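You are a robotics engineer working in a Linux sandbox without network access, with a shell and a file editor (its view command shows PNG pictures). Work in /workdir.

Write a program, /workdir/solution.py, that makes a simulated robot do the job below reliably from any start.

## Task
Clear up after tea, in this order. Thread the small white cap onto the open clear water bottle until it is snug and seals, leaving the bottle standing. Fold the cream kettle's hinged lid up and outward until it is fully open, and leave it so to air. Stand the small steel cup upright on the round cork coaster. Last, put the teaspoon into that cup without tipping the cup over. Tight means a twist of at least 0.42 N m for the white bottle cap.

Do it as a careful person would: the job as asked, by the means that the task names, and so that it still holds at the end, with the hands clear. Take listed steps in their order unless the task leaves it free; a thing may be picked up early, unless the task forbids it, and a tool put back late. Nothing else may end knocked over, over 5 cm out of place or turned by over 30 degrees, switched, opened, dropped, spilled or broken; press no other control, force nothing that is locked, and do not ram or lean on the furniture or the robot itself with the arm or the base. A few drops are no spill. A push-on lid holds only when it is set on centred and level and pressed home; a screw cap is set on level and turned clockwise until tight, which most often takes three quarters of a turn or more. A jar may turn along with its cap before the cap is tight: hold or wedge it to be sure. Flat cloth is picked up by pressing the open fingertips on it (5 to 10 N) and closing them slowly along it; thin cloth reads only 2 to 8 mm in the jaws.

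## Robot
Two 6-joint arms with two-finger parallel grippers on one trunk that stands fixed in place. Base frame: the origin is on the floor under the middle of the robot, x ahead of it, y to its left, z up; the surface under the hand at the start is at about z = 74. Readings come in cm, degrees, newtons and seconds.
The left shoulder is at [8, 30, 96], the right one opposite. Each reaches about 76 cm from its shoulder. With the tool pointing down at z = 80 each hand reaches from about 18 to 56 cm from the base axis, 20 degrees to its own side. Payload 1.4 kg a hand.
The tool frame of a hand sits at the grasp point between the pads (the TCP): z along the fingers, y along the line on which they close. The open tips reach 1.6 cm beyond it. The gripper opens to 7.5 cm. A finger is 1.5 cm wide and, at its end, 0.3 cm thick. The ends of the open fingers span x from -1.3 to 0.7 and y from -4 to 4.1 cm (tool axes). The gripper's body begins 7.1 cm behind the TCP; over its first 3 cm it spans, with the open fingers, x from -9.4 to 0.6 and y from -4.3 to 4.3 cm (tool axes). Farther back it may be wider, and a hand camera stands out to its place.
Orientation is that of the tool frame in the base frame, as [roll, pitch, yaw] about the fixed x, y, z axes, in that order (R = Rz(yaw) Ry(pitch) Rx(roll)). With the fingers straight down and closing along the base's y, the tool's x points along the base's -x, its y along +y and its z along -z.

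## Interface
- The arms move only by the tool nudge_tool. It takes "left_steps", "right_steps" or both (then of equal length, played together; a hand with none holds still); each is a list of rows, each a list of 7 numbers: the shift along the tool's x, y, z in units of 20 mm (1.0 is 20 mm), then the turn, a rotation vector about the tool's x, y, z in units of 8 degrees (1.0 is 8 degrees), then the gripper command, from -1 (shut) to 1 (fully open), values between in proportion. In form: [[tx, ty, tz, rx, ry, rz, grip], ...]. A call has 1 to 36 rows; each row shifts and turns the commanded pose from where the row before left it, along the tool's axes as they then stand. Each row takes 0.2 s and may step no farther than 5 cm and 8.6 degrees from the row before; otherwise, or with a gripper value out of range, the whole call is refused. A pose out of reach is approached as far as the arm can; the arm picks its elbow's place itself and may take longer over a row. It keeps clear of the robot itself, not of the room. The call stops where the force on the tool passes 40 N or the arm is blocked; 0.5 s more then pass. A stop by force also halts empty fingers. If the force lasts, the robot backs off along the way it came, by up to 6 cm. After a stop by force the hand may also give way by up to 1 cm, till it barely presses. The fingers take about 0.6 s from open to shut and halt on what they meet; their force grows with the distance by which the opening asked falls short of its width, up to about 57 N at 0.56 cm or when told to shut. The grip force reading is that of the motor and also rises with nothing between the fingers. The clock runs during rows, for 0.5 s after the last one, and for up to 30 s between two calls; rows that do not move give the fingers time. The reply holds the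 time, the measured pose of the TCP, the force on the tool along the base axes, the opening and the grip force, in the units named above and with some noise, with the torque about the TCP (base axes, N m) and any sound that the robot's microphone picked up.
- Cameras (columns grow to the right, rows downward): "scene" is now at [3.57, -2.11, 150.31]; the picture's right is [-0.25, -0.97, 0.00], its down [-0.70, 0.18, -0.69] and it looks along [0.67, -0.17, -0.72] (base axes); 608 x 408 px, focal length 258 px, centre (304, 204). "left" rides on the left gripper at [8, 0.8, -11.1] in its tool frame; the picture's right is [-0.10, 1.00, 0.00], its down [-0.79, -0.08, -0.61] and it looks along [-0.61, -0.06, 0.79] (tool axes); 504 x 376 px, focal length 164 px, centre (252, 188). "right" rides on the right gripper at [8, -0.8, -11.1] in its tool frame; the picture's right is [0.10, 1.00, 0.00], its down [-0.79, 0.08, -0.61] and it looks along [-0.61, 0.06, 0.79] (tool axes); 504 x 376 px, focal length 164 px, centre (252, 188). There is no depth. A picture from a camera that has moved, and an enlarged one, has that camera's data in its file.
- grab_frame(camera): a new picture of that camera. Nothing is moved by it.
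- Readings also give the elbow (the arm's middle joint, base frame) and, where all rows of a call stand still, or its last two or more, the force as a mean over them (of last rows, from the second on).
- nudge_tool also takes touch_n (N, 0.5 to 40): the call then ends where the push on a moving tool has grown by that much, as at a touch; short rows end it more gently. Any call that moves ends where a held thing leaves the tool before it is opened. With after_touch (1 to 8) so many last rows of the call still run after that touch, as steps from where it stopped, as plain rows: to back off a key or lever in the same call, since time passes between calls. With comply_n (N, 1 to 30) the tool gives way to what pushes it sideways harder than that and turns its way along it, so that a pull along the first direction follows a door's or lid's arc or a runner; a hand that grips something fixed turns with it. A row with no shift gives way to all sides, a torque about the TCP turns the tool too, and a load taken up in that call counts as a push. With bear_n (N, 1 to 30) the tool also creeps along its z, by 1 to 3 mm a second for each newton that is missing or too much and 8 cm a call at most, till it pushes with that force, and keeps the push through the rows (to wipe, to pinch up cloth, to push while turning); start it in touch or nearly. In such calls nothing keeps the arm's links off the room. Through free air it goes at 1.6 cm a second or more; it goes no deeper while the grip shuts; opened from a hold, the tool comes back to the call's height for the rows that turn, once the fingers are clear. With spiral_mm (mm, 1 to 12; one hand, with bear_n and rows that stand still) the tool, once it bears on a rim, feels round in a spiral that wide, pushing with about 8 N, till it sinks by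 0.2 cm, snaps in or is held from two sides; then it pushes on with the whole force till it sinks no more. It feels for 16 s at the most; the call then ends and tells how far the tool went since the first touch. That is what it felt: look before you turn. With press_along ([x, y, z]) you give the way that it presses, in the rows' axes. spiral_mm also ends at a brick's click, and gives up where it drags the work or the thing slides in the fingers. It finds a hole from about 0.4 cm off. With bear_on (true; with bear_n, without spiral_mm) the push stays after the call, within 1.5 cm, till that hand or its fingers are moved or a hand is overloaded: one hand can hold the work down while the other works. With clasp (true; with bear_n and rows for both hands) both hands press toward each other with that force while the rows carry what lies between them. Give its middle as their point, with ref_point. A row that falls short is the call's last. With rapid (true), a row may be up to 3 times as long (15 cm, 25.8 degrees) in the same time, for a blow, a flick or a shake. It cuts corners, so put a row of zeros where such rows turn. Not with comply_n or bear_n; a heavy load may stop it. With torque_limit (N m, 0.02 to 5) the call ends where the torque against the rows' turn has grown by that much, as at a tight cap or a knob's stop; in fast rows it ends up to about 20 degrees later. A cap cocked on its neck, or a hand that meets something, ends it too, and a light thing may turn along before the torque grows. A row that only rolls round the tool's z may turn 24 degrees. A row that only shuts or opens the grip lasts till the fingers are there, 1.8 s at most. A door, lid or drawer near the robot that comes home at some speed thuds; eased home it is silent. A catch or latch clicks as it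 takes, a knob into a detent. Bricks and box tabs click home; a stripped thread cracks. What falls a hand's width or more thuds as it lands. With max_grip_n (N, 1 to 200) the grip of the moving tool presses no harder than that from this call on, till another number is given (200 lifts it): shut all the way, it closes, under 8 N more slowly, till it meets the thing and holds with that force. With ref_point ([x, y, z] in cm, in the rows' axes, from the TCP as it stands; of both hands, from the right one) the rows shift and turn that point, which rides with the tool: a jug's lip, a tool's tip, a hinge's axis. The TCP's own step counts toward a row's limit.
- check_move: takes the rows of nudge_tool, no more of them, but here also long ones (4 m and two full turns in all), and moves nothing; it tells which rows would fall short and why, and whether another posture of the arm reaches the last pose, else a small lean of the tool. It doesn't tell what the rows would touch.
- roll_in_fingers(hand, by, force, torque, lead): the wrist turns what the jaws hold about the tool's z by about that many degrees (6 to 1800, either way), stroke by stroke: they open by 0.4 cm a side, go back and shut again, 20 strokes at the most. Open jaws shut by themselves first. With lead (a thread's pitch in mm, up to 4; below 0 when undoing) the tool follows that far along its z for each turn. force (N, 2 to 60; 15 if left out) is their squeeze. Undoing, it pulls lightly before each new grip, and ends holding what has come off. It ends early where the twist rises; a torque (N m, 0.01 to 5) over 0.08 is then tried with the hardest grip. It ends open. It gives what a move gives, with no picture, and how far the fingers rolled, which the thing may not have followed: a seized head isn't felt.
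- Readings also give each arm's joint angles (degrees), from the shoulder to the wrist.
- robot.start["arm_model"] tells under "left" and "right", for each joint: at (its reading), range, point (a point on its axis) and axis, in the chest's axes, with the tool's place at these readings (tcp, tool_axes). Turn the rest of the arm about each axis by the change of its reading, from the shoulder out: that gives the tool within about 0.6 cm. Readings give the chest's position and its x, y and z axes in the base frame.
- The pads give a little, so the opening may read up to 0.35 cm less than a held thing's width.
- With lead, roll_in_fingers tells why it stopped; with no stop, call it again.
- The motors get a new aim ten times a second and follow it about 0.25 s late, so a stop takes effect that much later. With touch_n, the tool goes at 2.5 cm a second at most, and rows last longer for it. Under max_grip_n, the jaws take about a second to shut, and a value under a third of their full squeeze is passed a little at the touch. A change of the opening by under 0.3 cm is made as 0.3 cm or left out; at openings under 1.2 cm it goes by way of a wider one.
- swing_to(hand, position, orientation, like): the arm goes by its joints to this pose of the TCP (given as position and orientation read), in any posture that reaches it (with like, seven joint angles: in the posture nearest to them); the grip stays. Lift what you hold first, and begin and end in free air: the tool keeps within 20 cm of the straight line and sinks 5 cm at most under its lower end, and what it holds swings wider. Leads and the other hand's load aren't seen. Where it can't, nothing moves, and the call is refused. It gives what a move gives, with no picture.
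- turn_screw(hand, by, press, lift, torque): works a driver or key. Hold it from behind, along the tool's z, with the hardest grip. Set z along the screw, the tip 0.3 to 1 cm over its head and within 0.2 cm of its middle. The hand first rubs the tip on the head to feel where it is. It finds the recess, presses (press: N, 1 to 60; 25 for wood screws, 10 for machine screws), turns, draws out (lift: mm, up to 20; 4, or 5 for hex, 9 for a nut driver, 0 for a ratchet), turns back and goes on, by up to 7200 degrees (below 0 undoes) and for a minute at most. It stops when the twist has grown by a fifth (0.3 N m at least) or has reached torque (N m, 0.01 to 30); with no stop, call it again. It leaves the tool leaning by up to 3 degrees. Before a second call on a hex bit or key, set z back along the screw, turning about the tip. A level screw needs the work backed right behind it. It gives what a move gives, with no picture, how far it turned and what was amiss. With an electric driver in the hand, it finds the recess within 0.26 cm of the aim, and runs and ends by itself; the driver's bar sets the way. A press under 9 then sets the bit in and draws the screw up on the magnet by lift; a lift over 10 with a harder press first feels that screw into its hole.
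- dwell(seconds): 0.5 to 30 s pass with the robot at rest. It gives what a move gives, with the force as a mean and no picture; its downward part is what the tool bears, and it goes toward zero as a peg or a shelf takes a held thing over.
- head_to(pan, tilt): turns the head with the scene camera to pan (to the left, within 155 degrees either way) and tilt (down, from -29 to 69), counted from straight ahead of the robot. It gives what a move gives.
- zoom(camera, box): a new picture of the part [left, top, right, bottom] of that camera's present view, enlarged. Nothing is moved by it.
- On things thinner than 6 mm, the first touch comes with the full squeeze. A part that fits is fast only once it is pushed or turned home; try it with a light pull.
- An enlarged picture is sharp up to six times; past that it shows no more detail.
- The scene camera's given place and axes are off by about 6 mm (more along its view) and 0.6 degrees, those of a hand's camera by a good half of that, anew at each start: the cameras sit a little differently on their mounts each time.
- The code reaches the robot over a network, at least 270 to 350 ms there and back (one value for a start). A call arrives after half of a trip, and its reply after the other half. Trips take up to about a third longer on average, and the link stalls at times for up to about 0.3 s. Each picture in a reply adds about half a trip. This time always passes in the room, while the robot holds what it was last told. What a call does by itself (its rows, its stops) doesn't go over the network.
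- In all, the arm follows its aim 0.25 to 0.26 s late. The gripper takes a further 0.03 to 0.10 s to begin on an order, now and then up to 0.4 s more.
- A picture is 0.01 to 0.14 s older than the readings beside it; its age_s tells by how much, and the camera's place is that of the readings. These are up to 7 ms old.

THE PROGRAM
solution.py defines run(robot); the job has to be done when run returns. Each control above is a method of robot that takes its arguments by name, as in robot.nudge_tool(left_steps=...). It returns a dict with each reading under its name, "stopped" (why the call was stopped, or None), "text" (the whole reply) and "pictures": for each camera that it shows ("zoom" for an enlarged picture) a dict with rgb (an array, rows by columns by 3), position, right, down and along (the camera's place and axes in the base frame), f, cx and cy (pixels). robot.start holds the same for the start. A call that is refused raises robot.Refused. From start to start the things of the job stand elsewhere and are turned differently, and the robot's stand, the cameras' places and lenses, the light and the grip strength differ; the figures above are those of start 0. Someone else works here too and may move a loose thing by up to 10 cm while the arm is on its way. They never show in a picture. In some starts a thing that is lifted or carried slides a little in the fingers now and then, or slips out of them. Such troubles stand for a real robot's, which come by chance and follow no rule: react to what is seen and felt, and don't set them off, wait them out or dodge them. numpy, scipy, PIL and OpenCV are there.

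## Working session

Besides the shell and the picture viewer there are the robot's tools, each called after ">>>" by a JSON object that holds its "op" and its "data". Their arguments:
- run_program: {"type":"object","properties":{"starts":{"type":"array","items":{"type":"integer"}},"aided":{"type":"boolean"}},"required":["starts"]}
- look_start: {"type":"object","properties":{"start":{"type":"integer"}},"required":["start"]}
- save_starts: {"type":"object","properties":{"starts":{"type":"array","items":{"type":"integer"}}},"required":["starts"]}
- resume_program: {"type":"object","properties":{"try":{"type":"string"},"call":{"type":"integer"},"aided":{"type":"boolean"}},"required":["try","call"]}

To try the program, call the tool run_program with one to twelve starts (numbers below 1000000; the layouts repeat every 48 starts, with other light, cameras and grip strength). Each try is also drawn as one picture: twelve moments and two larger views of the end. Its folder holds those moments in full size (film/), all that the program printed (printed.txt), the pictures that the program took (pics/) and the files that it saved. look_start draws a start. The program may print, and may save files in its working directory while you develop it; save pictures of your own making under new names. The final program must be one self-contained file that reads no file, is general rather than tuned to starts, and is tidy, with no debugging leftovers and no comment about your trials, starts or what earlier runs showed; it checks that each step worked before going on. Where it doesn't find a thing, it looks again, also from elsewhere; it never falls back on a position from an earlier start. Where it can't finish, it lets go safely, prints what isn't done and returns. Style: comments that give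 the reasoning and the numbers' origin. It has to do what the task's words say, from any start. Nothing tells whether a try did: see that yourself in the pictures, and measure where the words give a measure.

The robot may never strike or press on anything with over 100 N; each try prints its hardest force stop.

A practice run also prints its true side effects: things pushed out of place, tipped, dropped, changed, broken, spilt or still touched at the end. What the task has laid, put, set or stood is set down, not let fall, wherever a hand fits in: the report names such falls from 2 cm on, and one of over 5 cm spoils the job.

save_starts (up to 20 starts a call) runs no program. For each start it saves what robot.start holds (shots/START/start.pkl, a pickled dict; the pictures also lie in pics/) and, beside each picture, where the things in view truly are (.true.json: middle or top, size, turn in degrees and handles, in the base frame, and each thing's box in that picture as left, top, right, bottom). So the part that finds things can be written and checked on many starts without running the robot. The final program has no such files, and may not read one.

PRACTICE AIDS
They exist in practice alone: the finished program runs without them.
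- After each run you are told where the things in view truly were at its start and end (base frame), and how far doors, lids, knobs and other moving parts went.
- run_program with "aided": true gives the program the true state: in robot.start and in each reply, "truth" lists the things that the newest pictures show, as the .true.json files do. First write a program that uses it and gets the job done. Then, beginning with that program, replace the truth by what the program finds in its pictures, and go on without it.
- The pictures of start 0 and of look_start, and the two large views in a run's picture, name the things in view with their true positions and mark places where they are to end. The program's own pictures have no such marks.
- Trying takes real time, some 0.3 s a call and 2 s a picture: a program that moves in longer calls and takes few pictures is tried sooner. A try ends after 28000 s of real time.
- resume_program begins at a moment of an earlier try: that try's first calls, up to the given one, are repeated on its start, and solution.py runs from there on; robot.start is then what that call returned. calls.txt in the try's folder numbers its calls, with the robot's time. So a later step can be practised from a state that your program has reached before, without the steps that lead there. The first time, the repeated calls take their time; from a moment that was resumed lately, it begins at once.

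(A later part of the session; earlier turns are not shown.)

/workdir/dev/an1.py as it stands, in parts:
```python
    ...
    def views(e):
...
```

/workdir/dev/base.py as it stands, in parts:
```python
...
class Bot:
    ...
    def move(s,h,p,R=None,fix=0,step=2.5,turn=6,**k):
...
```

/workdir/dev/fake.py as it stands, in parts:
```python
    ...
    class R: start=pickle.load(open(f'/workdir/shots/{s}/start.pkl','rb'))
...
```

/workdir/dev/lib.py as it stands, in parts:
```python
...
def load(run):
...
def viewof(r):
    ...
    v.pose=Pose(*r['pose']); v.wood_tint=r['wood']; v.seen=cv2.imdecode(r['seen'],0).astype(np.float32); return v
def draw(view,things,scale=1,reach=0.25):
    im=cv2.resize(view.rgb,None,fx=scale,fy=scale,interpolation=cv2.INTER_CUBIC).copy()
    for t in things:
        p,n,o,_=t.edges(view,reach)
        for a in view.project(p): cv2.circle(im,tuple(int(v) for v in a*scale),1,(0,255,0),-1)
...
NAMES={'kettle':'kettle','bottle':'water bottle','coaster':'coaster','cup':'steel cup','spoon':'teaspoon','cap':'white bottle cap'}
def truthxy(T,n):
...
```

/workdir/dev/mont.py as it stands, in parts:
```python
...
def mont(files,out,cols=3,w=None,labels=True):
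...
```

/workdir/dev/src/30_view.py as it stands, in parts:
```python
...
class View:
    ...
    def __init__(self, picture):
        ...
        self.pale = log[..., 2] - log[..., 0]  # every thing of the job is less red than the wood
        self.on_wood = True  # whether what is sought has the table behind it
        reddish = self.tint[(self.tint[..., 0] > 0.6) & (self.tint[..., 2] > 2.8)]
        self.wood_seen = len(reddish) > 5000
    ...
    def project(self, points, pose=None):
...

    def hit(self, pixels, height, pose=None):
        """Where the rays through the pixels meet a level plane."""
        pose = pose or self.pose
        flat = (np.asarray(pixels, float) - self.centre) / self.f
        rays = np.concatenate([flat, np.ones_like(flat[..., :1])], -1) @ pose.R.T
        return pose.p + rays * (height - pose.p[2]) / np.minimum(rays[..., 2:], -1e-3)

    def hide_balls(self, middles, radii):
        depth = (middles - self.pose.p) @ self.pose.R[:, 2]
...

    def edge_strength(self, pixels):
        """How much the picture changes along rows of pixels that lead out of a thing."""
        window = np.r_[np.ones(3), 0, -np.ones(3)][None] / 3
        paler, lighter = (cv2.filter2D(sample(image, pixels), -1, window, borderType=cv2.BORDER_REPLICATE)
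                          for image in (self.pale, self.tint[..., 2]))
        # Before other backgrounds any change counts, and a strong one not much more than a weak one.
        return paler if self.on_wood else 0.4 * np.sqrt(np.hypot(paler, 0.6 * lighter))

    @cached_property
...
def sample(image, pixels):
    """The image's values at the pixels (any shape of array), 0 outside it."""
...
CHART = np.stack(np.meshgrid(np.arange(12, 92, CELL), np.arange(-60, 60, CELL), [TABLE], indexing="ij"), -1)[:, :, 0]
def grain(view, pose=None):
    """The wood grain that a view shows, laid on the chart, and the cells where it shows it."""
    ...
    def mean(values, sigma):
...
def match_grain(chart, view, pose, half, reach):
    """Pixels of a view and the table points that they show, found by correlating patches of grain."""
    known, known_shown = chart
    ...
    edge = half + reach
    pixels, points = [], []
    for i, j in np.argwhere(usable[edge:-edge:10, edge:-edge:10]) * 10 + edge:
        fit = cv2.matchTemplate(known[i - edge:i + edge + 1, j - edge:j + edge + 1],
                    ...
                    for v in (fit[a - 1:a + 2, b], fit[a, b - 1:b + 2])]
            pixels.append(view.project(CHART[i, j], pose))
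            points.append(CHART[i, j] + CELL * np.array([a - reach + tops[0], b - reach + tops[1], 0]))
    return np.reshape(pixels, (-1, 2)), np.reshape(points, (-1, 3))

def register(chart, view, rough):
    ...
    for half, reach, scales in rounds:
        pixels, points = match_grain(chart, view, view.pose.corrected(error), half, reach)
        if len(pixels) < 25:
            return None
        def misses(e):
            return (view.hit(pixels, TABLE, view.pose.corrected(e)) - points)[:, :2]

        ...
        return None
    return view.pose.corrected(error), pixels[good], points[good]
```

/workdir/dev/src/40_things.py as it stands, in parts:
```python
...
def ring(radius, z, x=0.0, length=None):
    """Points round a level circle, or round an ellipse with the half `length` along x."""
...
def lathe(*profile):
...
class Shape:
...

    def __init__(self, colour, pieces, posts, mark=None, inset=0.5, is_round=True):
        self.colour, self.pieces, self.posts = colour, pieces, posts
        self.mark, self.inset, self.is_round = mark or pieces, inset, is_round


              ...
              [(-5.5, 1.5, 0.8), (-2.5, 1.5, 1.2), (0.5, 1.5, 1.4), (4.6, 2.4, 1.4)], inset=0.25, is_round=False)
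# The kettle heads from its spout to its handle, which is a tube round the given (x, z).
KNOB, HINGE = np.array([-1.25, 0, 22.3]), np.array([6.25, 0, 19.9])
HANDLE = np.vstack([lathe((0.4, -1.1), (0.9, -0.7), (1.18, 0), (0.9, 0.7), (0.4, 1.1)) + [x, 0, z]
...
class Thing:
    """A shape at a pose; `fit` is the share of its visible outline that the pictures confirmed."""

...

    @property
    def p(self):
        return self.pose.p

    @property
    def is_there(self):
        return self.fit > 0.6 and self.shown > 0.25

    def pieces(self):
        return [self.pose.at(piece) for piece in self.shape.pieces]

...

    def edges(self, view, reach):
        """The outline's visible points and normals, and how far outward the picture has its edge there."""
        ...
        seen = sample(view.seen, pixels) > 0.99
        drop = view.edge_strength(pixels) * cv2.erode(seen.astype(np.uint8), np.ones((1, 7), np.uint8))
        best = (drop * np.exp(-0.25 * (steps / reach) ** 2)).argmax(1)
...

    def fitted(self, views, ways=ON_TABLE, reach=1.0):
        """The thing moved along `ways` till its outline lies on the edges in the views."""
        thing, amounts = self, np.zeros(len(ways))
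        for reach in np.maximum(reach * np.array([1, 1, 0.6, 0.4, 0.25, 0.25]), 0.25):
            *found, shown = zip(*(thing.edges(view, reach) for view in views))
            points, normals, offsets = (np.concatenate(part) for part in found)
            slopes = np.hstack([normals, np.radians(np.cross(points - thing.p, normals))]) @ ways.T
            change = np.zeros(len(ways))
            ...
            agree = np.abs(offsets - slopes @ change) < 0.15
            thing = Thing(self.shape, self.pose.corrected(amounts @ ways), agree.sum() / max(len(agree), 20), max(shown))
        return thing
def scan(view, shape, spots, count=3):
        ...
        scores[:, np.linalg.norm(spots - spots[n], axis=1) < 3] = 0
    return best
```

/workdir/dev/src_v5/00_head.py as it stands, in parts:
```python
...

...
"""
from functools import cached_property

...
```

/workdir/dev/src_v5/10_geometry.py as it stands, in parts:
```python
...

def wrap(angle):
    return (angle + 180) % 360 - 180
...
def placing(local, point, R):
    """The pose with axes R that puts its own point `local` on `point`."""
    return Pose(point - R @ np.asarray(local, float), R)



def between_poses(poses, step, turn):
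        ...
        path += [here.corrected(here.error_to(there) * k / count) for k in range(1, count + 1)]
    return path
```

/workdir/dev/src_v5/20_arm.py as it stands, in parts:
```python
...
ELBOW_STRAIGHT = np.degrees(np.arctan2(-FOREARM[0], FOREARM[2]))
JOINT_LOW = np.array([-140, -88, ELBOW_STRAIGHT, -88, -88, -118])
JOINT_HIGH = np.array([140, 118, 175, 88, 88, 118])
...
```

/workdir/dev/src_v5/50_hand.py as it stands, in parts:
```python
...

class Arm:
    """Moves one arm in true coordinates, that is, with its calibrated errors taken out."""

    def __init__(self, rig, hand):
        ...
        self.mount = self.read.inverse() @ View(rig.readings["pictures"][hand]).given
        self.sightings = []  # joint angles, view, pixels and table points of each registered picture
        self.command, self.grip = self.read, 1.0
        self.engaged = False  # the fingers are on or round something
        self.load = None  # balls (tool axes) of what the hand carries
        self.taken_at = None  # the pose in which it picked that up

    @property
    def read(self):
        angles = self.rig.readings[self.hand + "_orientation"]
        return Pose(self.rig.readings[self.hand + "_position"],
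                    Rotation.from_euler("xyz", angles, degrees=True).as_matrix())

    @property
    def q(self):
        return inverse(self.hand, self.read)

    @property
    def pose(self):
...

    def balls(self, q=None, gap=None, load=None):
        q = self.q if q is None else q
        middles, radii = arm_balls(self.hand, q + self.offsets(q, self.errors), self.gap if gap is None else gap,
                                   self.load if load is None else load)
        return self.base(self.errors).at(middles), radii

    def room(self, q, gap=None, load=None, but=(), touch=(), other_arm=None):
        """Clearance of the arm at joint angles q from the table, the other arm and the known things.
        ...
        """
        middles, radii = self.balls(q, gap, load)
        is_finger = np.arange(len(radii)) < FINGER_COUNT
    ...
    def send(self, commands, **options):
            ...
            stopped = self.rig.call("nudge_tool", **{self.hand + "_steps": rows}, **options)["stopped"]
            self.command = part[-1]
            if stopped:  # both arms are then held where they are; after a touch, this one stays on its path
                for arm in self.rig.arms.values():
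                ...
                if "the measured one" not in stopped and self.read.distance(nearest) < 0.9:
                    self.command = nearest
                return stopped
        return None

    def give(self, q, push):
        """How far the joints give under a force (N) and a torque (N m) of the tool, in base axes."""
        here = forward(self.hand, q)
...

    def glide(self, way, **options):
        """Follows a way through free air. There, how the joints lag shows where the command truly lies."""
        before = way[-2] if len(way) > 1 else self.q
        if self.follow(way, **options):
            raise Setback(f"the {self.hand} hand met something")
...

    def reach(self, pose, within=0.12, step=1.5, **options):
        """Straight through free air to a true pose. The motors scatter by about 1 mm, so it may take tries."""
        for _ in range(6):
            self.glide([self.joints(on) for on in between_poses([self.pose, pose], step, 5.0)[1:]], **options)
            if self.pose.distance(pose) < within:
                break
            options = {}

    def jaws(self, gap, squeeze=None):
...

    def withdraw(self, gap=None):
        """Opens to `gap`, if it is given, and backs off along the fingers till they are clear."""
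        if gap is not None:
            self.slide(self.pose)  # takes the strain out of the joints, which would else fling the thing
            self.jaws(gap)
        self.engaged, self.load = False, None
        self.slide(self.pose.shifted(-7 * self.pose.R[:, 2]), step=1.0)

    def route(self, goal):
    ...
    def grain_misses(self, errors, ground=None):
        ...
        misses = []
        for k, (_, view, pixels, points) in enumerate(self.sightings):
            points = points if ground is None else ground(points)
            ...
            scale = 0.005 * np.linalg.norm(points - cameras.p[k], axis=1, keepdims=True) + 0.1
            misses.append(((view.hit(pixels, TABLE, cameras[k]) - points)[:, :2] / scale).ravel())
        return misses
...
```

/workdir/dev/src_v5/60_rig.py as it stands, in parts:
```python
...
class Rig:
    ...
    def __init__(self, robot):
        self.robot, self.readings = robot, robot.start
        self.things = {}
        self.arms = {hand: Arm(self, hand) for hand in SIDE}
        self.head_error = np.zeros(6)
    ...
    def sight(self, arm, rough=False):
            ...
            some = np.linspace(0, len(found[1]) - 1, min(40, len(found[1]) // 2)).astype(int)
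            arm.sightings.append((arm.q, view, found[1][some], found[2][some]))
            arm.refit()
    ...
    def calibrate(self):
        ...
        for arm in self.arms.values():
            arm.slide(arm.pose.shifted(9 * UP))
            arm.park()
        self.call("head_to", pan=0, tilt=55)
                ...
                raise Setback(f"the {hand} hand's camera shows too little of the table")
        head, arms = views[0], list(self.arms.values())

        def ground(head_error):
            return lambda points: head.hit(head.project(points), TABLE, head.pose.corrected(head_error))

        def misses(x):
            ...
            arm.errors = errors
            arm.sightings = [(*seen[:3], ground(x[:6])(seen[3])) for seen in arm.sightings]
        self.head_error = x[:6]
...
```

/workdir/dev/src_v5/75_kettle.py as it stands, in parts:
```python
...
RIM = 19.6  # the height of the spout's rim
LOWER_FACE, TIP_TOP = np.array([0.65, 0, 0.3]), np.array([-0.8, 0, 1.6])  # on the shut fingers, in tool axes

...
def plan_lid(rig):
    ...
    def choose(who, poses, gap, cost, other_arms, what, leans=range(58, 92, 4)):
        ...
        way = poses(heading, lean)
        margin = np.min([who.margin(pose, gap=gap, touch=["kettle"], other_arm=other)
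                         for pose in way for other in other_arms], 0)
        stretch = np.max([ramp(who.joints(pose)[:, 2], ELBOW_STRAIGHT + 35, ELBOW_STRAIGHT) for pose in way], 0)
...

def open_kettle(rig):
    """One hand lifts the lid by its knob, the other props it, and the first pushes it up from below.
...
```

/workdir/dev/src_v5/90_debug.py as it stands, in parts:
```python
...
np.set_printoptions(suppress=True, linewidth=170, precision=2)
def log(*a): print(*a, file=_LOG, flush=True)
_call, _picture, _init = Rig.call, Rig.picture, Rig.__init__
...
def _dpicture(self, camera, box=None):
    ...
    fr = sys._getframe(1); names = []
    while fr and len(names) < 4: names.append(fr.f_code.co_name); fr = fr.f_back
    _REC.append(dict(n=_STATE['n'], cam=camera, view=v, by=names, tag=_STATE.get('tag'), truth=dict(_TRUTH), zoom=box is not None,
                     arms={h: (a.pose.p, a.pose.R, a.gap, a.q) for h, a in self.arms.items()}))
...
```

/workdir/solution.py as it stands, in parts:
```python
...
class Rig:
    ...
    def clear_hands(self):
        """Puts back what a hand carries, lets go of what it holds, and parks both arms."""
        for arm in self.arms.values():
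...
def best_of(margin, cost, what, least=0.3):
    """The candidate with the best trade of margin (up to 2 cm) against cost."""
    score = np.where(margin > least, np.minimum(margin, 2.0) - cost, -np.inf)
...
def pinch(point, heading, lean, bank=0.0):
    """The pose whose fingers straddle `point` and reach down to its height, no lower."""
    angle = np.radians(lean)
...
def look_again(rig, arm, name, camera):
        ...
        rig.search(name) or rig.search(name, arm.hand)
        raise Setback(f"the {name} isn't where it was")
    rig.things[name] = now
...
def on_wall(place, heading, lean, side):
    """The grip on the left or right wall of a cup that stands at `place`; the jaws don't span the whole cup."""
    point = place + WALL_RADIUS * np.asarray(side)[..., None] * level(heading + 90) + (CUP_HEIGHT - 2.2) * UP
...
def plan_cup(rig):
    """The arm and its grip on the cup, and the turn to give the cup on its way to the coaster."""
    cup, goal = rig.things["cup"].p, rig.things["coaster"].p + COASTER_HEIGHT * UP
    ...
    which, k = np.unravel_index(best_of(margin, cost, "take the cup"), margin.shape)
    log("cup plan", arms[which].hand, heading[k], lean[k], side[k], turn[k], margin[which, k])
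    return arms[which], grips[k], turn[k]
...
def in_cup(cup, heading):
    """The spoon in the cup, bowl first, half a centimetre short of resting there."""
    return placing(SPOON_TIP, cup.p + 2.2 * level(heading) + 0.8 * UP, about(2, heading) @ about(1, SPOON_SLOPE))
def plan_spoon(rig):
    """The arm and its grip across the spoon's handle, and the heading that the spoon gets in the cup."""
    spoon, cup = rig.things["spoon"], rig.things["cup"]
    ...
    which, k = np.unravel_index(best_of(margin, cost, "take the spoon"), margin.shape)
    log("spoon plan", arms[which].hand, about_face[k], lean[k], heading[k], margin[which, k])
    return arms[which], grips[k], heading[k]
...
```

View /workdir/dev/v.png

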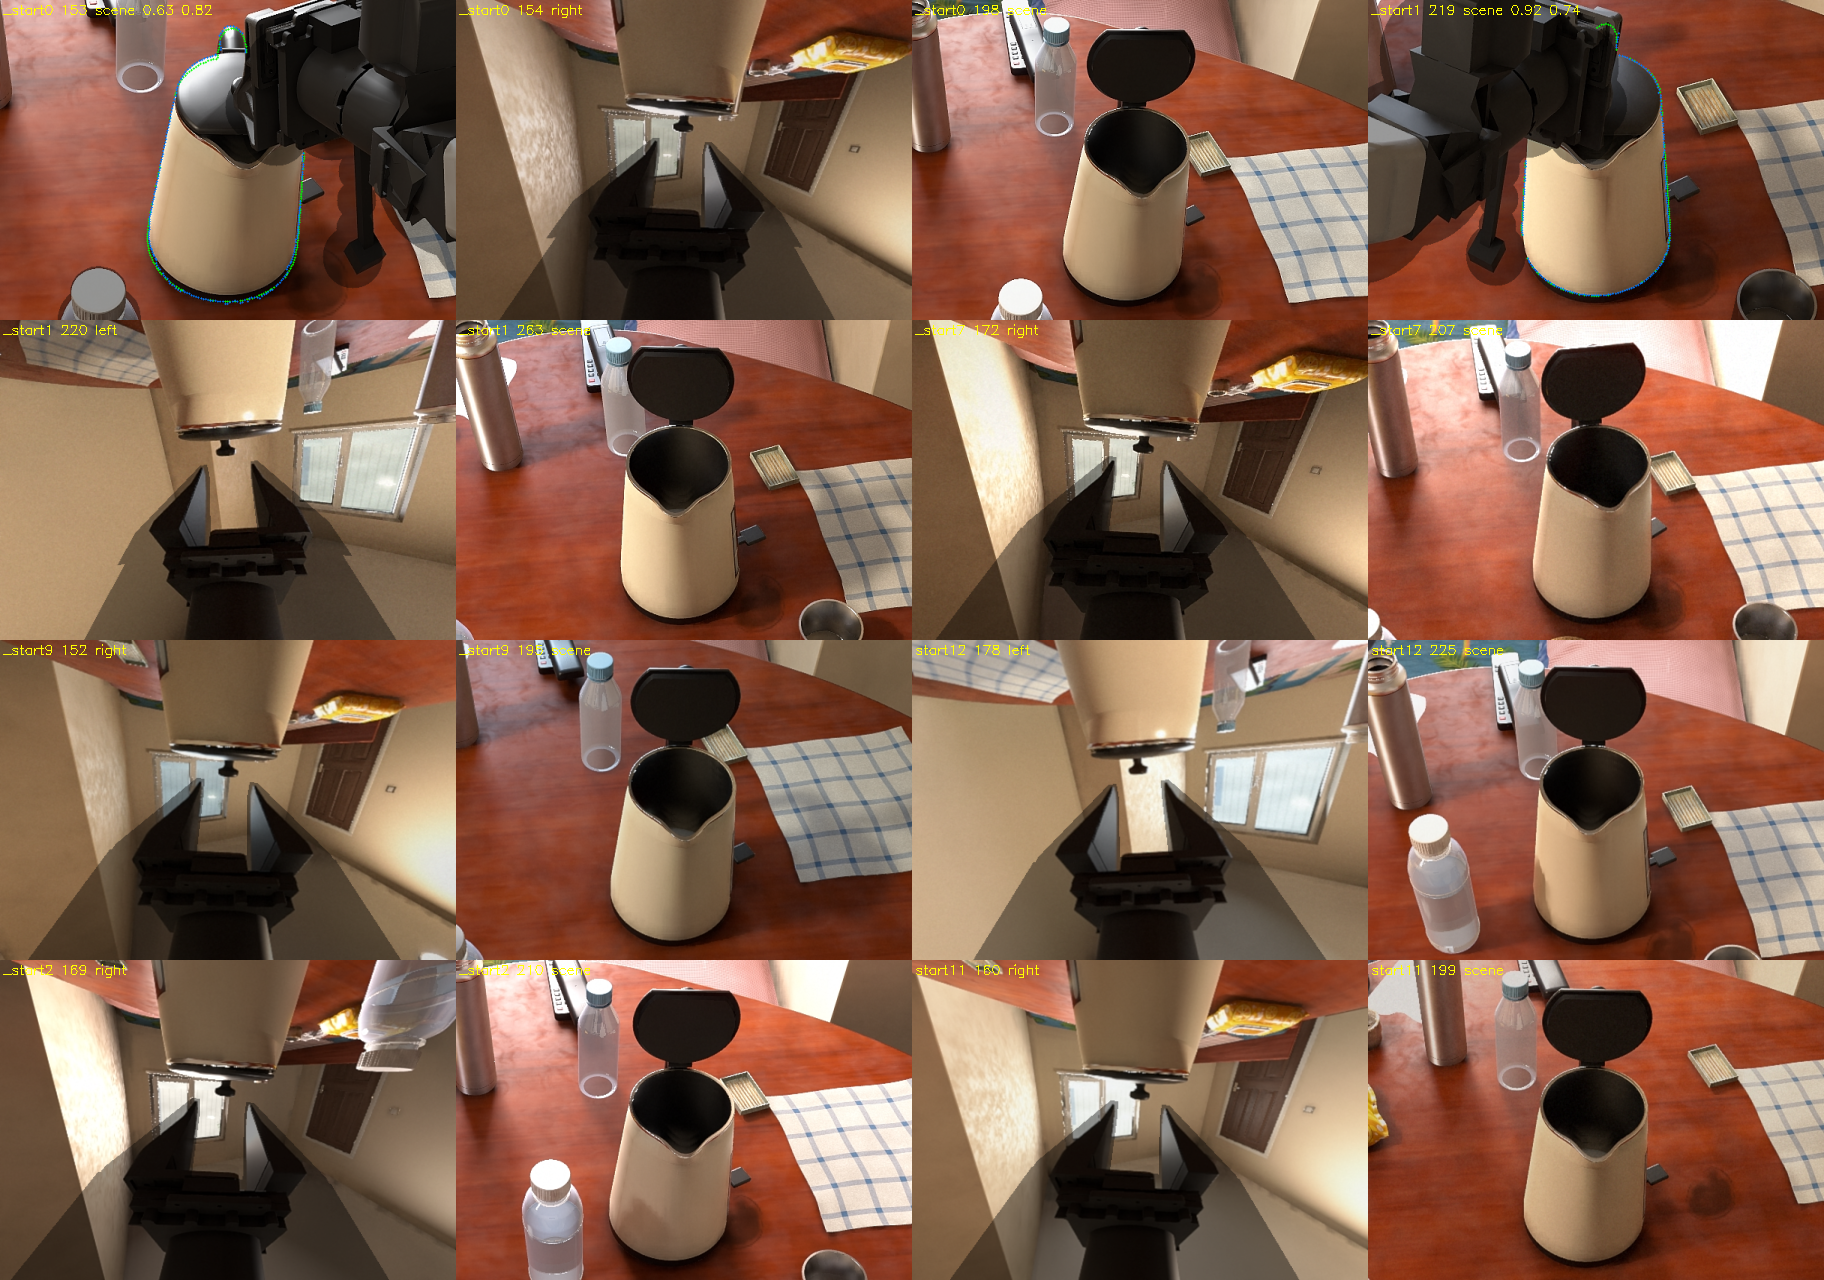

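```bash
cd /workdir; cat > dev/t15.py <<'E'
exec(open('/workdir/dev/lib.py').read())
def plate(r,x0,front,z):
    P=np.vstack([ring(r,zz,x0) for zz in z]); P[:,0]=np.maximum(P[:,0],front); return P
def scores(v,kettle,P,angles):
    out=[]
    for a in angles:
        pts,n=outline(v,[lid_frame(kettle,a).at(P)],0.3)
        i,o=(sample(v.tint[...,2],v.project(pts+w*n)) for w in (-0.2,0.2))
        out.append(np.clip(o-i,0,0.6).mean()/0.6)
    return np.array(out)
ims=[]; data=[]
for run in ['023_start0','023_start1','024_start2','024_start7','024_start9','024_start11','024_start12']:
    A=load(run); r=[r for r in A['rec'] if r['by'][:2]==['close_up','open_kettle']][0]
    k=[x for x in A['rec'] if x['n']<r['n'] and 'locate' in x['by'] and x.get('thing') is not None and np.linalg.norm(x['thing'][0][:2]-truthxy(r['truth'],'kettle')[0])<3]
    if not k: k=[x for x in A['rec'] if x['n']<r['n'] and x.get('thing') is not None and np.linalg.norm(x['thing'][0][:2]-truthxy(r['truth'],'kettle')[0])<3]
    v=viewof(r); kettle=Thing(KETTLE,Pose(*k[-1]['thing'])); k2=kettle.fitted([v])
    print(run,kettle.p,bearing(kettle.pose.R[:,0]),k2.p,bearing(k2.pose.R[:,0]),k2.fit)
    data.append((v,kettle,viewof(k[-1])))
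best=[]
for r_ in (5.5,5.7,5.9,6.1):
  for x0 in (-6.5,-6.25,-6):
    for fr in (-10.2,-10.5,-10.8,-11.1):
      for z in ((-1.05,0),(-1.05,0.5),(0,)):
        P=plate(r_,x0,fr,z); best.append((np.mean([scores(v,k,P,[82])[0] for v,k,_ in data]),r_,x0,fr,z))
best.sort(reverse=True); print(best[:5])
P=plate(*best[0][1:]); ang=np.arange(20,96,2.0)
for v,k,v0 in data:
    s=scores(v,k,P,ang); s0=scores(v0,k,P,ang); print(ang[s.argmax()],s.max().round(2),'shut:',ang[s0.argmax()],s0.max().round(2))
    ims.append(cv2.resize(draw(v,[Thing(Shape('dark',[P],[]),lid_frame(k,82))]),(456,306)))
mont(ims,'/workdir/dev/v.png',4,456)
E
python3 dev/t15.py
```

```text
023_start0 [ 65.71 -10.39  74.  ] -0.28461798300186775 [ 65.02 -10.44  74.  ] -2.55468900092095 0.6227106227106227
023_start1 [64.77  0.1  74.  ] -0.18079484877296856 [65.05  0.72 74.  ] -1.6236314890821597 0.6007326007326007
024_start2 [ 66.2  -10.11  74.  ] -0.04004602535503148 [ 65.53 -10.23  74.  ] -3.1664394873220485 0.5625
024_start7 [68.89 -5.28 74.  ] -0.4942983910960487 [68.5  -6.02 74.  ] 3.203571092277037 0.6691176470588235
024_start9 [62.04 -8.12 74.  ] -0.02515448903329091 [62.01 -8.36 74.  ] -2.1165557447142107 0.7794117647058824
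024_start11 [61.08 -6.72 74.  ] -0.5995510340243955 [60.86 -6.95 74.  ] -3.0056343777046264 0.7683823529411765
024_start12 [67.59  0.1  74.  ] -0.4239306110992438 [67.85  0.55 74.  ] -1.1454486530755232 0.5802919708029197
[(np.float32(0.6328683), 5.5, -6.5, -10.5, (-1.05, 0)), (np.float32(0.63157004), 5.7, -6, -10.5, (0,)), (np.float32(0.6275571), 5.7, -6.25, -10.5, (0,)), (np.float32(0.61278194), 5.5, -6.5, -10.2, (-1.05, 0.5)), (np.float32(0.5977637), 5.5, -6.25, -10.5, (-1.05, 0))]
82.0 0.75 shut: 76.0 0.14
84.0 0.62 shut: 78.0 0.15
80.0 0.61 shut: 76.0 0.14
84.0 0.68 shut: 40.0 0.14
82.0 0.63 shut: 82.0 0.18
82.0 0.68 shut: 82.0 0.13
84.0 0.65 shut: 40.0 0.15
```

```bash
cd /workdir; cat > dev/t16.py <<'E'
exec(open('/workdir/dev/lib.py').read())
P=ring(5.7,0,-6.2); P[:,0]=np.maximum(P[:,0],-10.5)
OK2=Shape('lid',[KETTLE.pieces[0],Pose(HINGE,about(1,82)).at(P)],KETTLE.posts,is_round=False)
for run in ['023_start0','023_start1','023_start3','024_start2','024_start7','024_start9','024_start11','024_start12']:
    A=load(run)
    ks=[x for x in A['rec'] if x['cam']=='scene' and x.get('thing') is not None and 'kettle' in x['truth'] and np.linalg.norm(x['thing'][0][:2]-truthxy(x['truth'],'kettle')[0])<3]
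    k0=Thing(KETTLE,Pose(*ks[0]['thing']))
    print(run,'first',k0.p[:2],ks[0]['note'])
    for x in ks[:1]+[x for x in ks if 'look_again' in x['by']]+[r for r in A['rec'] if r['by'][:2]==['close_up','open_kettle']]:
        v=viewof(x); shape=OK2 if x['by'][1]=='open_kettle' else KETTLE
        for mode in (True,False):
            v.on_wood=mode; out=[]
            for d in ([0,0],[-1,0],[1,0],[0,0.8]):
                t=Thing(shape,k0.pose.shifted([*d,0])).fitted([v])
                out.append(f"{t.fit:.2f} {t.p[0]-k0.p[0]:5.2f} {t.p[1]-k0.p[1]:5.2f} {wrap(bearing(t.pose.R[:,0])-bearing(k0.pose.R[:,0])):4.1f}")
            print('   ',x['n'],'open' if shape is OK2 else 'shut','pale' if mode else 'any ',' | '.join(out))
E
python3 dev/t16.py
```

```text
023_start0 first [ 65.72 -10.39] 0.85 1.00
    38 shut pale 0.85 -0.00 -0.00 -0.0 | 0.86  0.00  0.00  0.1 | 0.85  0.00 -0.00 -0.0 | 0.85 -0.00  0.00 -0.0
    38 shut any  0.93  0.04  0.01 -0.3 | 0.92  0.04  0.01 -0.3 | 0.93  0.04  0.01 -0.3 | 0.93  0.04  0.01 -0.3
    153 shut pale 0.64 -0.73  0.12 -1.1 | 0.64 -0.73  0.12 -0.8 | 0.64 -0.73  0.12 -1.0 | 0.64 -0.73  0.12 -1.0
    153 shut any  0.93  0.04 -0.01 -0.4 | 0.93  0.04 -0.01 -0.4 | 0.93  0.04 -0.01 -0.4 | 0.93  0.04 -0.01 -0.4
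    198 open pale 0.67 -0.06 -0.15 -0.3 | 0.67 -0.06 -0.15 -0.3 | 0.67 -0.06 -0.15 -0.3 | 0.67 -0.06 -0.15 -0.3
    198 open any  0.72 -0.01 -0.16 -1.7 | 0.72 -0.01 -0.16 -1.7 | 0.72 -0.01 -0.16 -1.7 | 0.72 -0.01 -0.16 -1.7
023_start1 first [64.77  0.11] 0.83 1.00
    38 shut pale 0.83  0.00  0.00  0.0 | 0.83  0.00 -0.00 -0.1 | 0.83  0.00 -0.00 -0.0 | 0.83  0.00 -0.00 -0.1
    38 shut any  0.91  0.01  0.00  0.4 | 0.90  0.01  0.00  0.4 | 0.91  0.02  0.00  0.1 | 0.91  0.01  0.00  0.5
    219 shut pale 0.91  0.00  0.02 -4.9 | 0.92 -0.00  0.03 -4.9 | 0.92  0.00  0.02 -4.9 | 0.92 -0.00  0.03 -4.9
    219 shut any  0.96  0.01  0.03 -4.9 | 0.97  0.02  0.03 -4.9 | 0.95  0.02  0.03 -5.1 | 0.95  0.01  0.03 -5.1
    263 open pale 0.53  0.27  0.61 -2.9 | 0.52  0.27  0.61 -2.9 | 0.53  0.27  0.61 -2.9 | 0.53  0.27  0.61 -2.9
    263 open any  0.67  0.30  0.61 -0.7 | 0.67  0.30  0.61 -0.8 | 0.66  0.30  0.62 -0.8 | 0.67  0.30  0.61 -0.8
023_start3 first [63.36  8.07] 0.60 1.00
    38 shut pale 0.60 -0.00 -0.00  0.0 | 0.60 -0.00 -0.00  0.0 | 0.60 -0.00  0.00 -0.0 | 0.60 -0.00  0.00 -0.0
    38 shut any  0.98  0.76  0.11  0.2 | 0.98  0.76  0.12  0.2 | 0.98  0.76  0.12  0.2 | 0.98  0.76  0.11  0.2
    180 shut pale 0.55 -0.02  0.08 -2.7 | 0.56 -0.00  0.02 -0.1 | 0.59 -0.01  0.06 -2.6 | 0.60 -0.00  0.03 -0.2
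    180 shut any  0.96  0.76  0.12  0.2 | 0.96  0.76  0.11  0.2 | 0.95  0.76  0.11  0.2 | 0.96  0.76  0.11  0.2
024_start2 first [ 66.2  -10.11] 0.87 1.00
    38 shut pale 0.87 -0.00  0.00 -0.0 | 0.86  0.00  0.00 -0.0 | 0.87 -0.00  0.00  0.0 | 0.86 -0.00  0.00  0.0
    38 shut any  0.92  0.01  0.01  0.3 | 0.93  0.01  0.01  0.3 | 0.93  0.01  0.00  0.3 | 0.92  0.01  0.01  0.3
    168 shut pale 0.93 -0.00 -0.02 -0.1 | 0.94 -0.00 -0.02 -0.1 | 0.93 -0.00 -0.02 -0.2 | 0.93 -0.00 -0.02 -0.2
    168 shut any  0.94  0.00 -0.03  0.3 | 0.94  0.00 -0.03  0.3 | 0.94  0.00 -0.03  0.3 | 0.94 -0.00 -0.03  0.3
    210 open pale 0.72 -0.02 -0.23 -1.9 | 0.72 -0.02 -0.23 -1.9 | 0.72 -0.02 -0.23 -1.9 | 0.72 -0.02 -0.23 -1.9
    210 open any  0.75 -0.03 -0.24 -2.1 | 0.75 -0.03 -0.24 -2.0 | 0.75 -0.03 -0.24 -2.1 | 0.75 -0.03 -0.23 -2.0
024_start7 first [68.88 -5.28] 0.91 1.00
    38 shut pale 0.91  0.00  0.00 -0.0 | 0.92  0.00  0.00 -0.0 | 0.91  0.00  0.00 -0.0 | 0.91  0.00  0.00 -0.0
    38 shut any  0.97  0.00 -0.01  0.1 | 0.97  0.00 -0.01  0.1 | 0.96  0.00 -0.01  0.1 | 0.96  0.00 -0.01  0.1
    171 shut pale 0.91  0.01 -0.01 -0.1 | 0.91  0.01 -0.01 -0.1 | 0.91  0.01 -0.01 -0.1 | 0.91  0.01 -0.01 -0.1
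    171 shut any  0.97  0.01 -0.01  0.1 | 0.97  0.01 -0.01  0.1 | 0.96  0.01 -0.01  0.0 | 0.97  0.01 -0.01  0.0
    207 open pale 0.52 -0.13 -0.77  9.0 | 0.51 -0.07 -0.77  8.8 | 0.53 -0.01 -0.78  8.5 | 0.52 -0.13 -0.77  9.0
    207 open any  0.76  0.37 -0.81  6.4 | 0.76  0.37 -0.81  6.4 | 0.75  0.37 -0.81  6.4 | 0.76  0.37 -0.81  6.4
024_start9 first [62.04 -8.12] 0.89 1.00
    38 shut pale 0.90  0.00  0.00  0.0 | 0.89  0.00 -0.00 -0.0 | 0.89  0.00  0.00  0.0 | 0.90  0.00  0.00  0.0
    38 shut any  0.97 -0.00 -0.01 -0.0 | 0.97 -0.00 -0.01 -0.0 | 0.97 -0.00 -0.01  0.0 | 0.97 -0.00 -0.01 -0.0
    151 shut pale 0.95 -0.00  0.01  0.0 | 0.95 -0.00  0.01  0.0 | 0.95 -0.00  0.01  0.0 | 0.95 -0.00  0.01  0.0
    151 shut any  0.98  0.00  0.00  0.0 | 0.98  0.00  0.00  0.0 | 0.98  0.00  0.00  0.0 | 0.98  0.00  0.00  0.0
    195 open pale 0.69 -0.02 -0.24 -1.7 | 0.69 -0.02 -0.24 -1.7 | 0.69 -0.02 -0.24 -1.7 | 0.69 -0.02 -0.24 -1.7
    195 open any  0.86 -0.03 -0.24 -1.2 | 0.88 -0.03 -0.24 -1.1 | 0.87 -0.03 -0.24 -1.2 | 0.87 -0.03 -0.24 -1.2
024_start11 first [61.08 -6.72] 0.91 1.00
    38 shut pale 0.91  0.00 -0.00  0.0 | 0.91  0.00 -0.00  0.0 | 0.91  0.00 -0.00 -0.0 | 0.91  0.00 -0.00 -0.0
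    38 shut any  0.96  0.00 -0.00  0.8 | 0.96 -0.00 -0.00  0.8 | 0.96  0.00 -0.00  0.7 | 0.96  0.00 -0.00  0.8
    159 shut pale 0.92 -0.01  0.01 -0.0 | 0.92 -0.01  0.01 -0.1 | 0.92 -0.01  0.01 -0.1 | 0.92 -0.01  0.01 -0.1
    159 shut any  0.94 -0.01  0.00 -0.0 | 0.94 -0.01  0.00 -0.0 | 0.94 -0.01  0.00 -0.0 | 0.94 -0.01  0.00 -0.0
    199 open pale 0.73 -0.21 -0.24 -0.6 | 0.73 -0.21 -0.24 -0.6 | 0.73 -0.21 -0.24 -0.6 | 0.73 -0.21 -0.24 -0.6
    199 open any  0.81 -0.23 -0.24 -1.0 | 0.83 -0.23 -0.24 -0.9 | 0.82 -0.23 -0.24 -0.9 | 0.81 -0.23 -0.24 -1.0
024_start12 first [67.59  0.11] 0.84 1.00
    38 shut pale 0.84  0.00 -0.00  0.0 | 0.84  0.00  0.00 -0.0 | 0.84  0.00 -0.00 -0.0 | 0.84  0.00  0.00 -0.0
    38 shut any  0.92 -0.00 -0.00  0.1 | 0.92 -0.00 -0.00  0.1 | 0.92 -0.00 -0.00  0.1 | 0.92 -0.00 -0.00  0.1
    177 shut pale 0.90  0.01  0.01 -11.7 | 0.91  0.01  0.01  1.2 | 0.94  0.01  0.01 12.4 | 0.96  0.01  0.02 -0.1
    177 shut any  0.98  0.01  0.01 -0.7 | 0.97  0.01  0.01 -2.0 | 0.99  0.01  0.01  1.7 | 0.98  0.01  0.01 -2.5
    225 open pale 0.53  0.27  0.44 -1.3 | 0.52  0.27  0.44 -1.3 | 0.52  0.27  0.44 -1.3 | 0.53  0.27  0.44 -1.3
    225 open any  0.69  0.26  0.44 -2.6 | 0.69  0.25  0.44 -2.6 | 0.69  0.25  0.44 -2.6 | 0.68  0.26  0.44 -2.6
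```

```bash
cd /workdir; cat > dev/t17.py <<'E'
exec(open('/workdir/dev/lib.py').read())
import collections
st=collections.defaultdict(list)
BODY=Shape('lid',KETTLE.pieces[:1],KETTLE.posts)
rng=np.random.default_rng(0)
for run in ['023_start0','023_start1','023_start3','024_start2','024_start7','024_start9','024_start11','024_start12']:
    A=load(run); k0=None
    for x in A['rec']:
        if x['by'][1:2]==['open_kettle'] and x['by'][0]=='close_up':
            v=viewof(x)
            for mode in (True,False):
                v.on_wood=mode; t=Thing(BODY,k0).fitted([v]); print(run,'open body',mode,round(t.fit,2),(t.p-k0.p)[:2])
        if x.get('thing') is None or 'in_hand' in x['by'] or abs(x['thing'][0][2]-74)>0.01: continue
        for n in SHAPES:
            if NAMES[n] in x['truth'] and np.linalg.norm(x['thing'][0][:2]-truthxy(x['truth'],n)[0])<1.8 and float(x['note'].split()[1])>0.35:
                if n=='kettle' and k0 is None: k0=Pose(*x['thing'])
                if n in('cup','coaster','kettle') and x['n']>190: continue
                v=viewof(x); g=Thing(SHAPES[n],Pose(*x['thing']).shifted([0.5,-0.4,0])); res=[]
                for mode in (True,False):
                    v.on_wood=mode; t=g.fitted([v]); res.append(t)
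                null=[]
                for mode in (True,False):
                    v.on_wood=mode; null.append(Thing(SHAPES[n],g.pose.shifted(3*level(rng.uniform(0,360)))).fitted([v]).fit)
                st[n,x['cam']=='scene'].append([res[0].fit,res[1].fit,np.linalg.norm(res[0].p-res[1].p),*null])
for k,a in sorted(st.items()):
    a=np.array(a); print(k,len(a),'pale min/med',a[:,0].min().round(2),np.median(a[:,0]).round(2),'any',a[:,1].min().round(2),np.median(a[:,1]).round(2),'diff med/max',np.median(a[:,2]).round(2),a[:,2].max().round(2),'null max',a[:,3:].max(0))
E
python3 dev/t17.py
```

```text
023_start0 open body True 0.66 [-0.7  -0.04]
023_start0 open body False 0.78 [-0.   -0.16]
023_start1 open body True 0.63 [0.27 0.61]
023_start1 open body False 0.7 [0.3  0.62]
024_start2 open body True 0.61 [-0.67 -0.13]
024_start2 open body False 0.82 [-0.   -0.24]
024_start7 open body True 0.7 [ 0.36 -0.8 ]
024_start7 open body False 0.81 [ 0.36 -0.81]
024_start9 open body True 0.83 [-0.03 -0.24]
024_start9 open body False 0.89 [-0.02 -0.25]
024_start11 open body True 0.8 [-0.22 -0.23]
024_start11 open body False 0.85 [-0.22 -0.24]
024_start12 open body True 0.68 [0.26 0.46]
024_start12 open body False 0.74 [0.27 0.45]
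('bottle', True) 77 pale min/med 0.57 0.82 any 0.61 0.91 diff med/max 0.01 0.04 null max [1. 1.]
('cap', False) 10 pale min/med 1.0 1.0 any 1.0 1.0 diff med/max 0.0 0.01 null max [1. 1.]
('cap', True) 52 pale min/med 0.19 1.0 any 0.24 1.0 diff med/max 0.01 0.86 null max [1. 1.]
('coaster', True) 26 pale min/med 0.67 0.98 any 0.7 0.98 diff med/max 0.01 0.01 null max [0.98 0.97]
('cup', True) 26 pale min/med 0.77 1.0 any 0.92 1.0 diff med/max 0.0 0.02 null max [1. 1.]
('kettle', False) 5 pale min/med 0.18 0.53 any 0.66 0.67 diff med/max 0.3 1.42 null max [0.52 0.65]
('kettle', True) 46 pale min/med 0.44 0.86 any 0.76 0.95 diff med/max 0.01 0.79 null max [0.96 0.99]
('spoon', False) 7 pale min/med 0.84 0.91 any 0.6 0.93 diff med/max 0.02 0.46 null max [0.98 0.53]
('spoon', True) 45 pale min/med 0.56 0.91 any 0.5 0.97 diff med/max 0.01 0.3 null max [0.91 0.77]
```

```bash
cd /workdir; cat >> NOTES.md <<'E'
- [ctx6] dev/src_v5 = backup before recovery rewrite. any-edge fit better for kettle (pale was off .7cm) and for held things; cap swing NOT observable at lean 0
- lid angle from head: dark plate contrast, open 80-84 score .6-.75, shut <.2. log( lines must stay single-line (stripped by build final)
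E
python3 - <<'E'
def sub(p,*pairs):
    s=open(p).read()
    for a,b in zip(pairs[::2],pairs[1::2]):
        assert s.count(a)==1,(p,a,s.count(a)); s=s.replace(a,b)
    open(p,'w').write(s)
sub('dev/src/00_head.py','from functools import','from contextlib import suppress\nfrom functools import')
sub('dev/src/10_geometry.py','''    return Pose(point - R @ np.asarray(local, float), R)


''','''    return Pose(point - R @ np.asarray(local, float), R)

''',
'''def wrap(angle):''','''def heading_of(R):
    """The heading of tool axes, whatever their lean."""
    return wrap(bearing(R[..., 1]) - 90)


def wrap(angle):''',
'''    return path
''','''    return path


def on_table(camera, rays):
    """Where rays, given in a camera's axes, meet the table."""
    rays = rays @ camera.R.T
    return camera.p + rays * (TABLE - camera.p[2]) / np.minimum(rays[..., 2:], -1e-3)

''')
sub('dev/src/20_arm.py','''JOINT_LOW = np.array([-140, -88, ELBOW_STRAIGHT, -88, -88, -118])''',
'''JOINT_LOW = np.array([-140, -88, ELBOW_STRAIGHT + 8, -88, -88, -118])  # a straight arm is slow to come to rest''')
sub('dev/src/30_view.py','''        self.on_wood = True  # whether what is sought has the table behind it
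''','',
'''    def hit(self, pixels, height, pose=None):
        """Where the rays through the pixels meet a level plane."""
        pose = pose or self.pose
        flat = (np.asarray(pixels, float) - self.centre) / self.f
        rays = np.concatenate([flat, np.ones_like(flat[..., :1])], -1) @ pose.R.T
        return pose.p + rays * (height - pose.p[2]) / np.minimum(rays[..., 2:], -1e-3)

''','',
'''    def edge_strength(self, pixels):
        """How much the picture changes along rows of pixels that lead out of a thing."""
''','''    def edge_strength(self, pixels, any_edge):
        """How much the picture changes along rows of pixels that lead out of a thing.

        Before the table, only a change toward red counts, which leaves out shadows and glints. With
        `any_edge`, for other backgrounds, each change does, and a strong one little more than a weak one.
        """
''',
'''        # Before other backgrounds any change counts, and a strong one not much more than a weak one.
        return paler if self.on_wood else 0.4 * np.sqrt(np.hypot(paler, 0.6 * lighter))
''','''        return 0.4 * np.sqrt(np.hypot(paler, 0.6 * lighter)) if any_edge else paler
''',
'''    """Pixels of a view and the table points that they show, found by correlating patches of grain."""''',
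'''    """Rays of a view's camera and the table points that they show, found by correlating patches of grain."""''',
'    pixels, points = [], []\n','    rays, points = [], []\n',
'            pixels.append(view.project(CHART[i, j], pose))\n','            rays.append((CHART[i, j] - pose.p) @ pose.R)\n',
'    return np.reshape(pixels, (-1, 2)), np.reshape(points, (-1, 3))','    return np.reshape(rays, (-1, 3)), np.reshape(points, (-1, 3))',
'''        pixels, points = match_grain(chart, view, view.pose.corrected(error), half, reach)
        if len(pixels) < 25:''','''        rays, points = match_grain(chart, view, view.pose.corrected(error), half, reach)
        if len(rays) < 25:''',
'view.hit(pixels, TABLE, view.pose.corrected(e))','on_table(view.pose.corrected(e), rays)',
'''pixels[good], points[good]

''','''rays[good], points[good]
''')
sub('dev/src/40_things.py',
'''    def __init__(self, colour, pieces, posts, mark=None, inset=0.5, is_round=True):
        self.colour, self.pieces, self.posts = colour, pieces, posts
        self.mark, self.inset, self.is_round = mark or pieces, inset, is_round
''','''    def __init__(self, colour, pieces, posts, mark=None, inset=0.5, is_round=True, any_edge=False):
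        self.colour, self.pieces, self.posts = colour, pieces, posts
        self.mark, self.inset, self.is_round, self.any_edge = mark or pieces, inset, is_round, any_edge
''',
'''# The kettle heads from its spout to its handle, which is a tube round the given (x, z).
''','''# The kettle heads from its spout to its handle, which is a tube round the given (x, z). Its outline
# runs along its black foot, not the table. Once open, the lid stands before the handle.
''',
'''               is_round=False)
OPEN_KETTLE = Shape("lid", KETTLE.pieces, KETTLE.posts + [(6.0, 6.0, 31.5)], KETTLE.mark, is_round=False)
''','''               is_round=False, any_edge=True)
OPEN_KETTLE = Shape("lid", KETTLE.pieces[:1], KETTLE.posts + [(6.0, 6.0, 31.5)], any_edge=True)
''',
'''    """A shape at a pose; `fit` is the share of its visible outline that the pictures confirmed."""''',
'''    """A shape at a pose. A picture has `shown` a share of its outline, and confirmed the share `fit` of that."""''',
'''    def pieces(self):
''','''    @property
    def is_gone(self):
        """Its place is in plain view, and it isn't there."""
        return self.shown > 0.4 and not self.is_there

    def pieces(self):
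''',
'    def edges(self, view, reach):','    def edges(self, view, reach, any_edge):',
'view.edge_strength(pixels) *','view.edge_strength(pixels, any_edge) *',
'''    def fitted(self, views, ways=ON_TABLE, reach=1.0):
        """The thing moved along `ways` till its outline lies on the edges in the views."""''',
'''    def fitted(self, view, ways=ON_TABLE, reach=1.0, any_edge=False):
        """The thing moved along `ways` till its outline lies on edges of the view, sought within about `reach`."""''',
'''            *found, shown = zip(*(thing.edges(view, reach) for view in views))
            points, normals, offsets = (np.concatenate(part) for part in found)
''','''            points, normals, offsets, shown = thing.edges(view, reach, any_edge or self.shape.any_edge)
''',
'max(len(agree), 20), max(shown))','max(len(agree), 20), shown)',
'''    return best
''','''    return best

''')
sub('dev/src/50_hand.py',
'''class Arm:
''','''class Load:
    """A thing in the fingers: its pose in the tool's frame, where it was taken, and how wide it is there."""

    def __init__(self, name, held, home, width):
        self.name, self.held, self.home, self.width = name, held, home, width
        self.shape = SHAPES[name]

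    def balls(self):
        return np.array([[*self.held.at([x, 0, height / 2]), radius] for x, radius, height in self.shape.posts])

    def upright(self, place, heading):
        """The tool's pose, with this heading, that has the thing stand at `place`."""
        tool = self.held.inverse()
        return Pose(place, about(2, heading - heading_of(tool.R))) @ tool


class Arm:
''',
'# joint angles, view, pixels and table points of each registered picture','# joint angles, rays and table points of each registered picture',
'''        self.load = None  # balls (tool axes) of what the hand carries
        self.taken_at = None  # the pose in which it picked that up
''','''        self.load = None
''',
'''    def balls(self, q=None, gap=None, load=None):''','''    def balls(self, q=None, gap=None):''',
'''                                   self.load if load is None else load)''','''                                   self.load and self.load.balls())''',
'def room(self, q, gap=None, load=None, but=()','def room(self, q, gap=None, but=()',
'self.balls(q, gap, load)','self.balls(q, gap)',
'''        """Straight through free air to a true pose. The motors scatter by about 1 mm, so it may take tries."""
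''','''        """Straight through free air to a true pose.

        The motors scatter by about 1 mm, and by twice that in height, so it may take tries.
        """
''',
'''            if self.pose.distance(pose) < within:
                break
            options = {}
''','''            if np.linalg.norm(self.pose.error_to(pose) * [1, 1, 0.5, 0.08, 0.08, 0.08]) < within:
                break
''',
'def reach(self, pose, within=0.12, step=1.5, **options):','def reach(self, pose, within=0.15, step=1.5):',
'step, 5.0)[1:]], **options)\n            if np','step, 5.0)[1:]])\n            if np',
'def glide(self, way, **options):','def glide(self, way):',
'if self.follow(way, **options):','if self.follow(way):',
'''        if gap is not None:
            self.slide(self.pose)  # takes the strain out of the joints, which would else fling the thing
            self.jaws(gap)
        self.engaged, self.load = False, None
        self.slide(self.pose.shifted(-7 * self.pose.R[:, 2]), step=1.0)
''','''        self.load = None
        if gap is not None:
            self.let_go(gap)
        self.engaged = False
        self.slide(self.pose.shifted(-7 * self.pose.R[:, 2]), step=1.0)

    def feel_load(self, stopped):
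        """Notices a load that has slipped out. Till it is seen again, it is taken to lie below the hand."""
        if self.load and (self.gap < self.load.width / 2 or "left the tool" in (stopped or "")):
            load, self.load = self.load, None
            pose = self.pose @ load.held
            self.rig.things[load.name] = Thing(load.shape, Pose([*pose.p[:2], TABLE], about(2, heading_of(pose.R))))
            raise Setback(f"the {load.name} slipped out of the fingers")
''',
'''    def withdraw(self, gap=None):''','''    def let_go(self, gap):
        self.slide(self.pose)  # takes the strain out of the joints, which would else fling the thing
        self.jaws(gap)

    def withdraw(self, gap=None):''',
'for k, (_, view, pixels, points) in enumerate','for k, (_, rays, points) in enumerate',
'(view.hit(pixels, TABLE, cameras[k]) - points)','(on_table(cameras[k], rays) - points)',
'''            self.command = part[-1]
            if stopped:''','''            self.command = part[-1]
            if stopped:''',
'''                    self.command = nearest
                return stopped
        return None
''','''                    self.command = nearest
            self.feel_load(stopped)
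            if stopped:
                return stopped
        return None
''')
sub('dev/src/60_rig.py',
'''arm.sightings.append((arm.q, view, found[1][some], found[2][some]))''','''arm.sightings.append((arm.q, found[1][some], found[2][some]))''',
'''            arm.slide(arm.pose.shifted(9 * UP))
''','''            arm.sightings.clear()
            arm.slide(arm.pose.shifted((98 - arm.pose.p[2]) * UP))
''',
'''        head, arms = views[0], list(self.arms.values())

        def ground(head_error):
            return lambda points: head.hit(head.project(points), TABLE, head.pose.corrected(head_error))
''','''        head, arms = views[0].pose, list(self.arms.values())

        def ground(head_error):
            """Where charted points truly lie, if the head's camera is off by so much."""
            return lambda points: on_table(head.corrected(head_error), (points - head.p) @ head.R)
''',
'[(*seen[:3], ground(x[:6])(seen[3])) for seen in arm.sightings]','[(q, rays, ground(x[:6])(points)) for q, rays, points in arm.sightings]',
'''        self.things = {}
''','''        self.things = {}  # where each thing that stands free was last seen
        self.cap = "off"  # then "on" the bottle's neck, then "tight"
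''')
E
cat > dev/src/65_find.py <<'E'

    def mask_things(self, view, name, place=None):
        """Masks the loads and the other things; with a `place`, only things that may stand before it."""
        for other_name, other in self.things.items():
            away = np.linalg.norm((other.p - view.pose.p)[:2])
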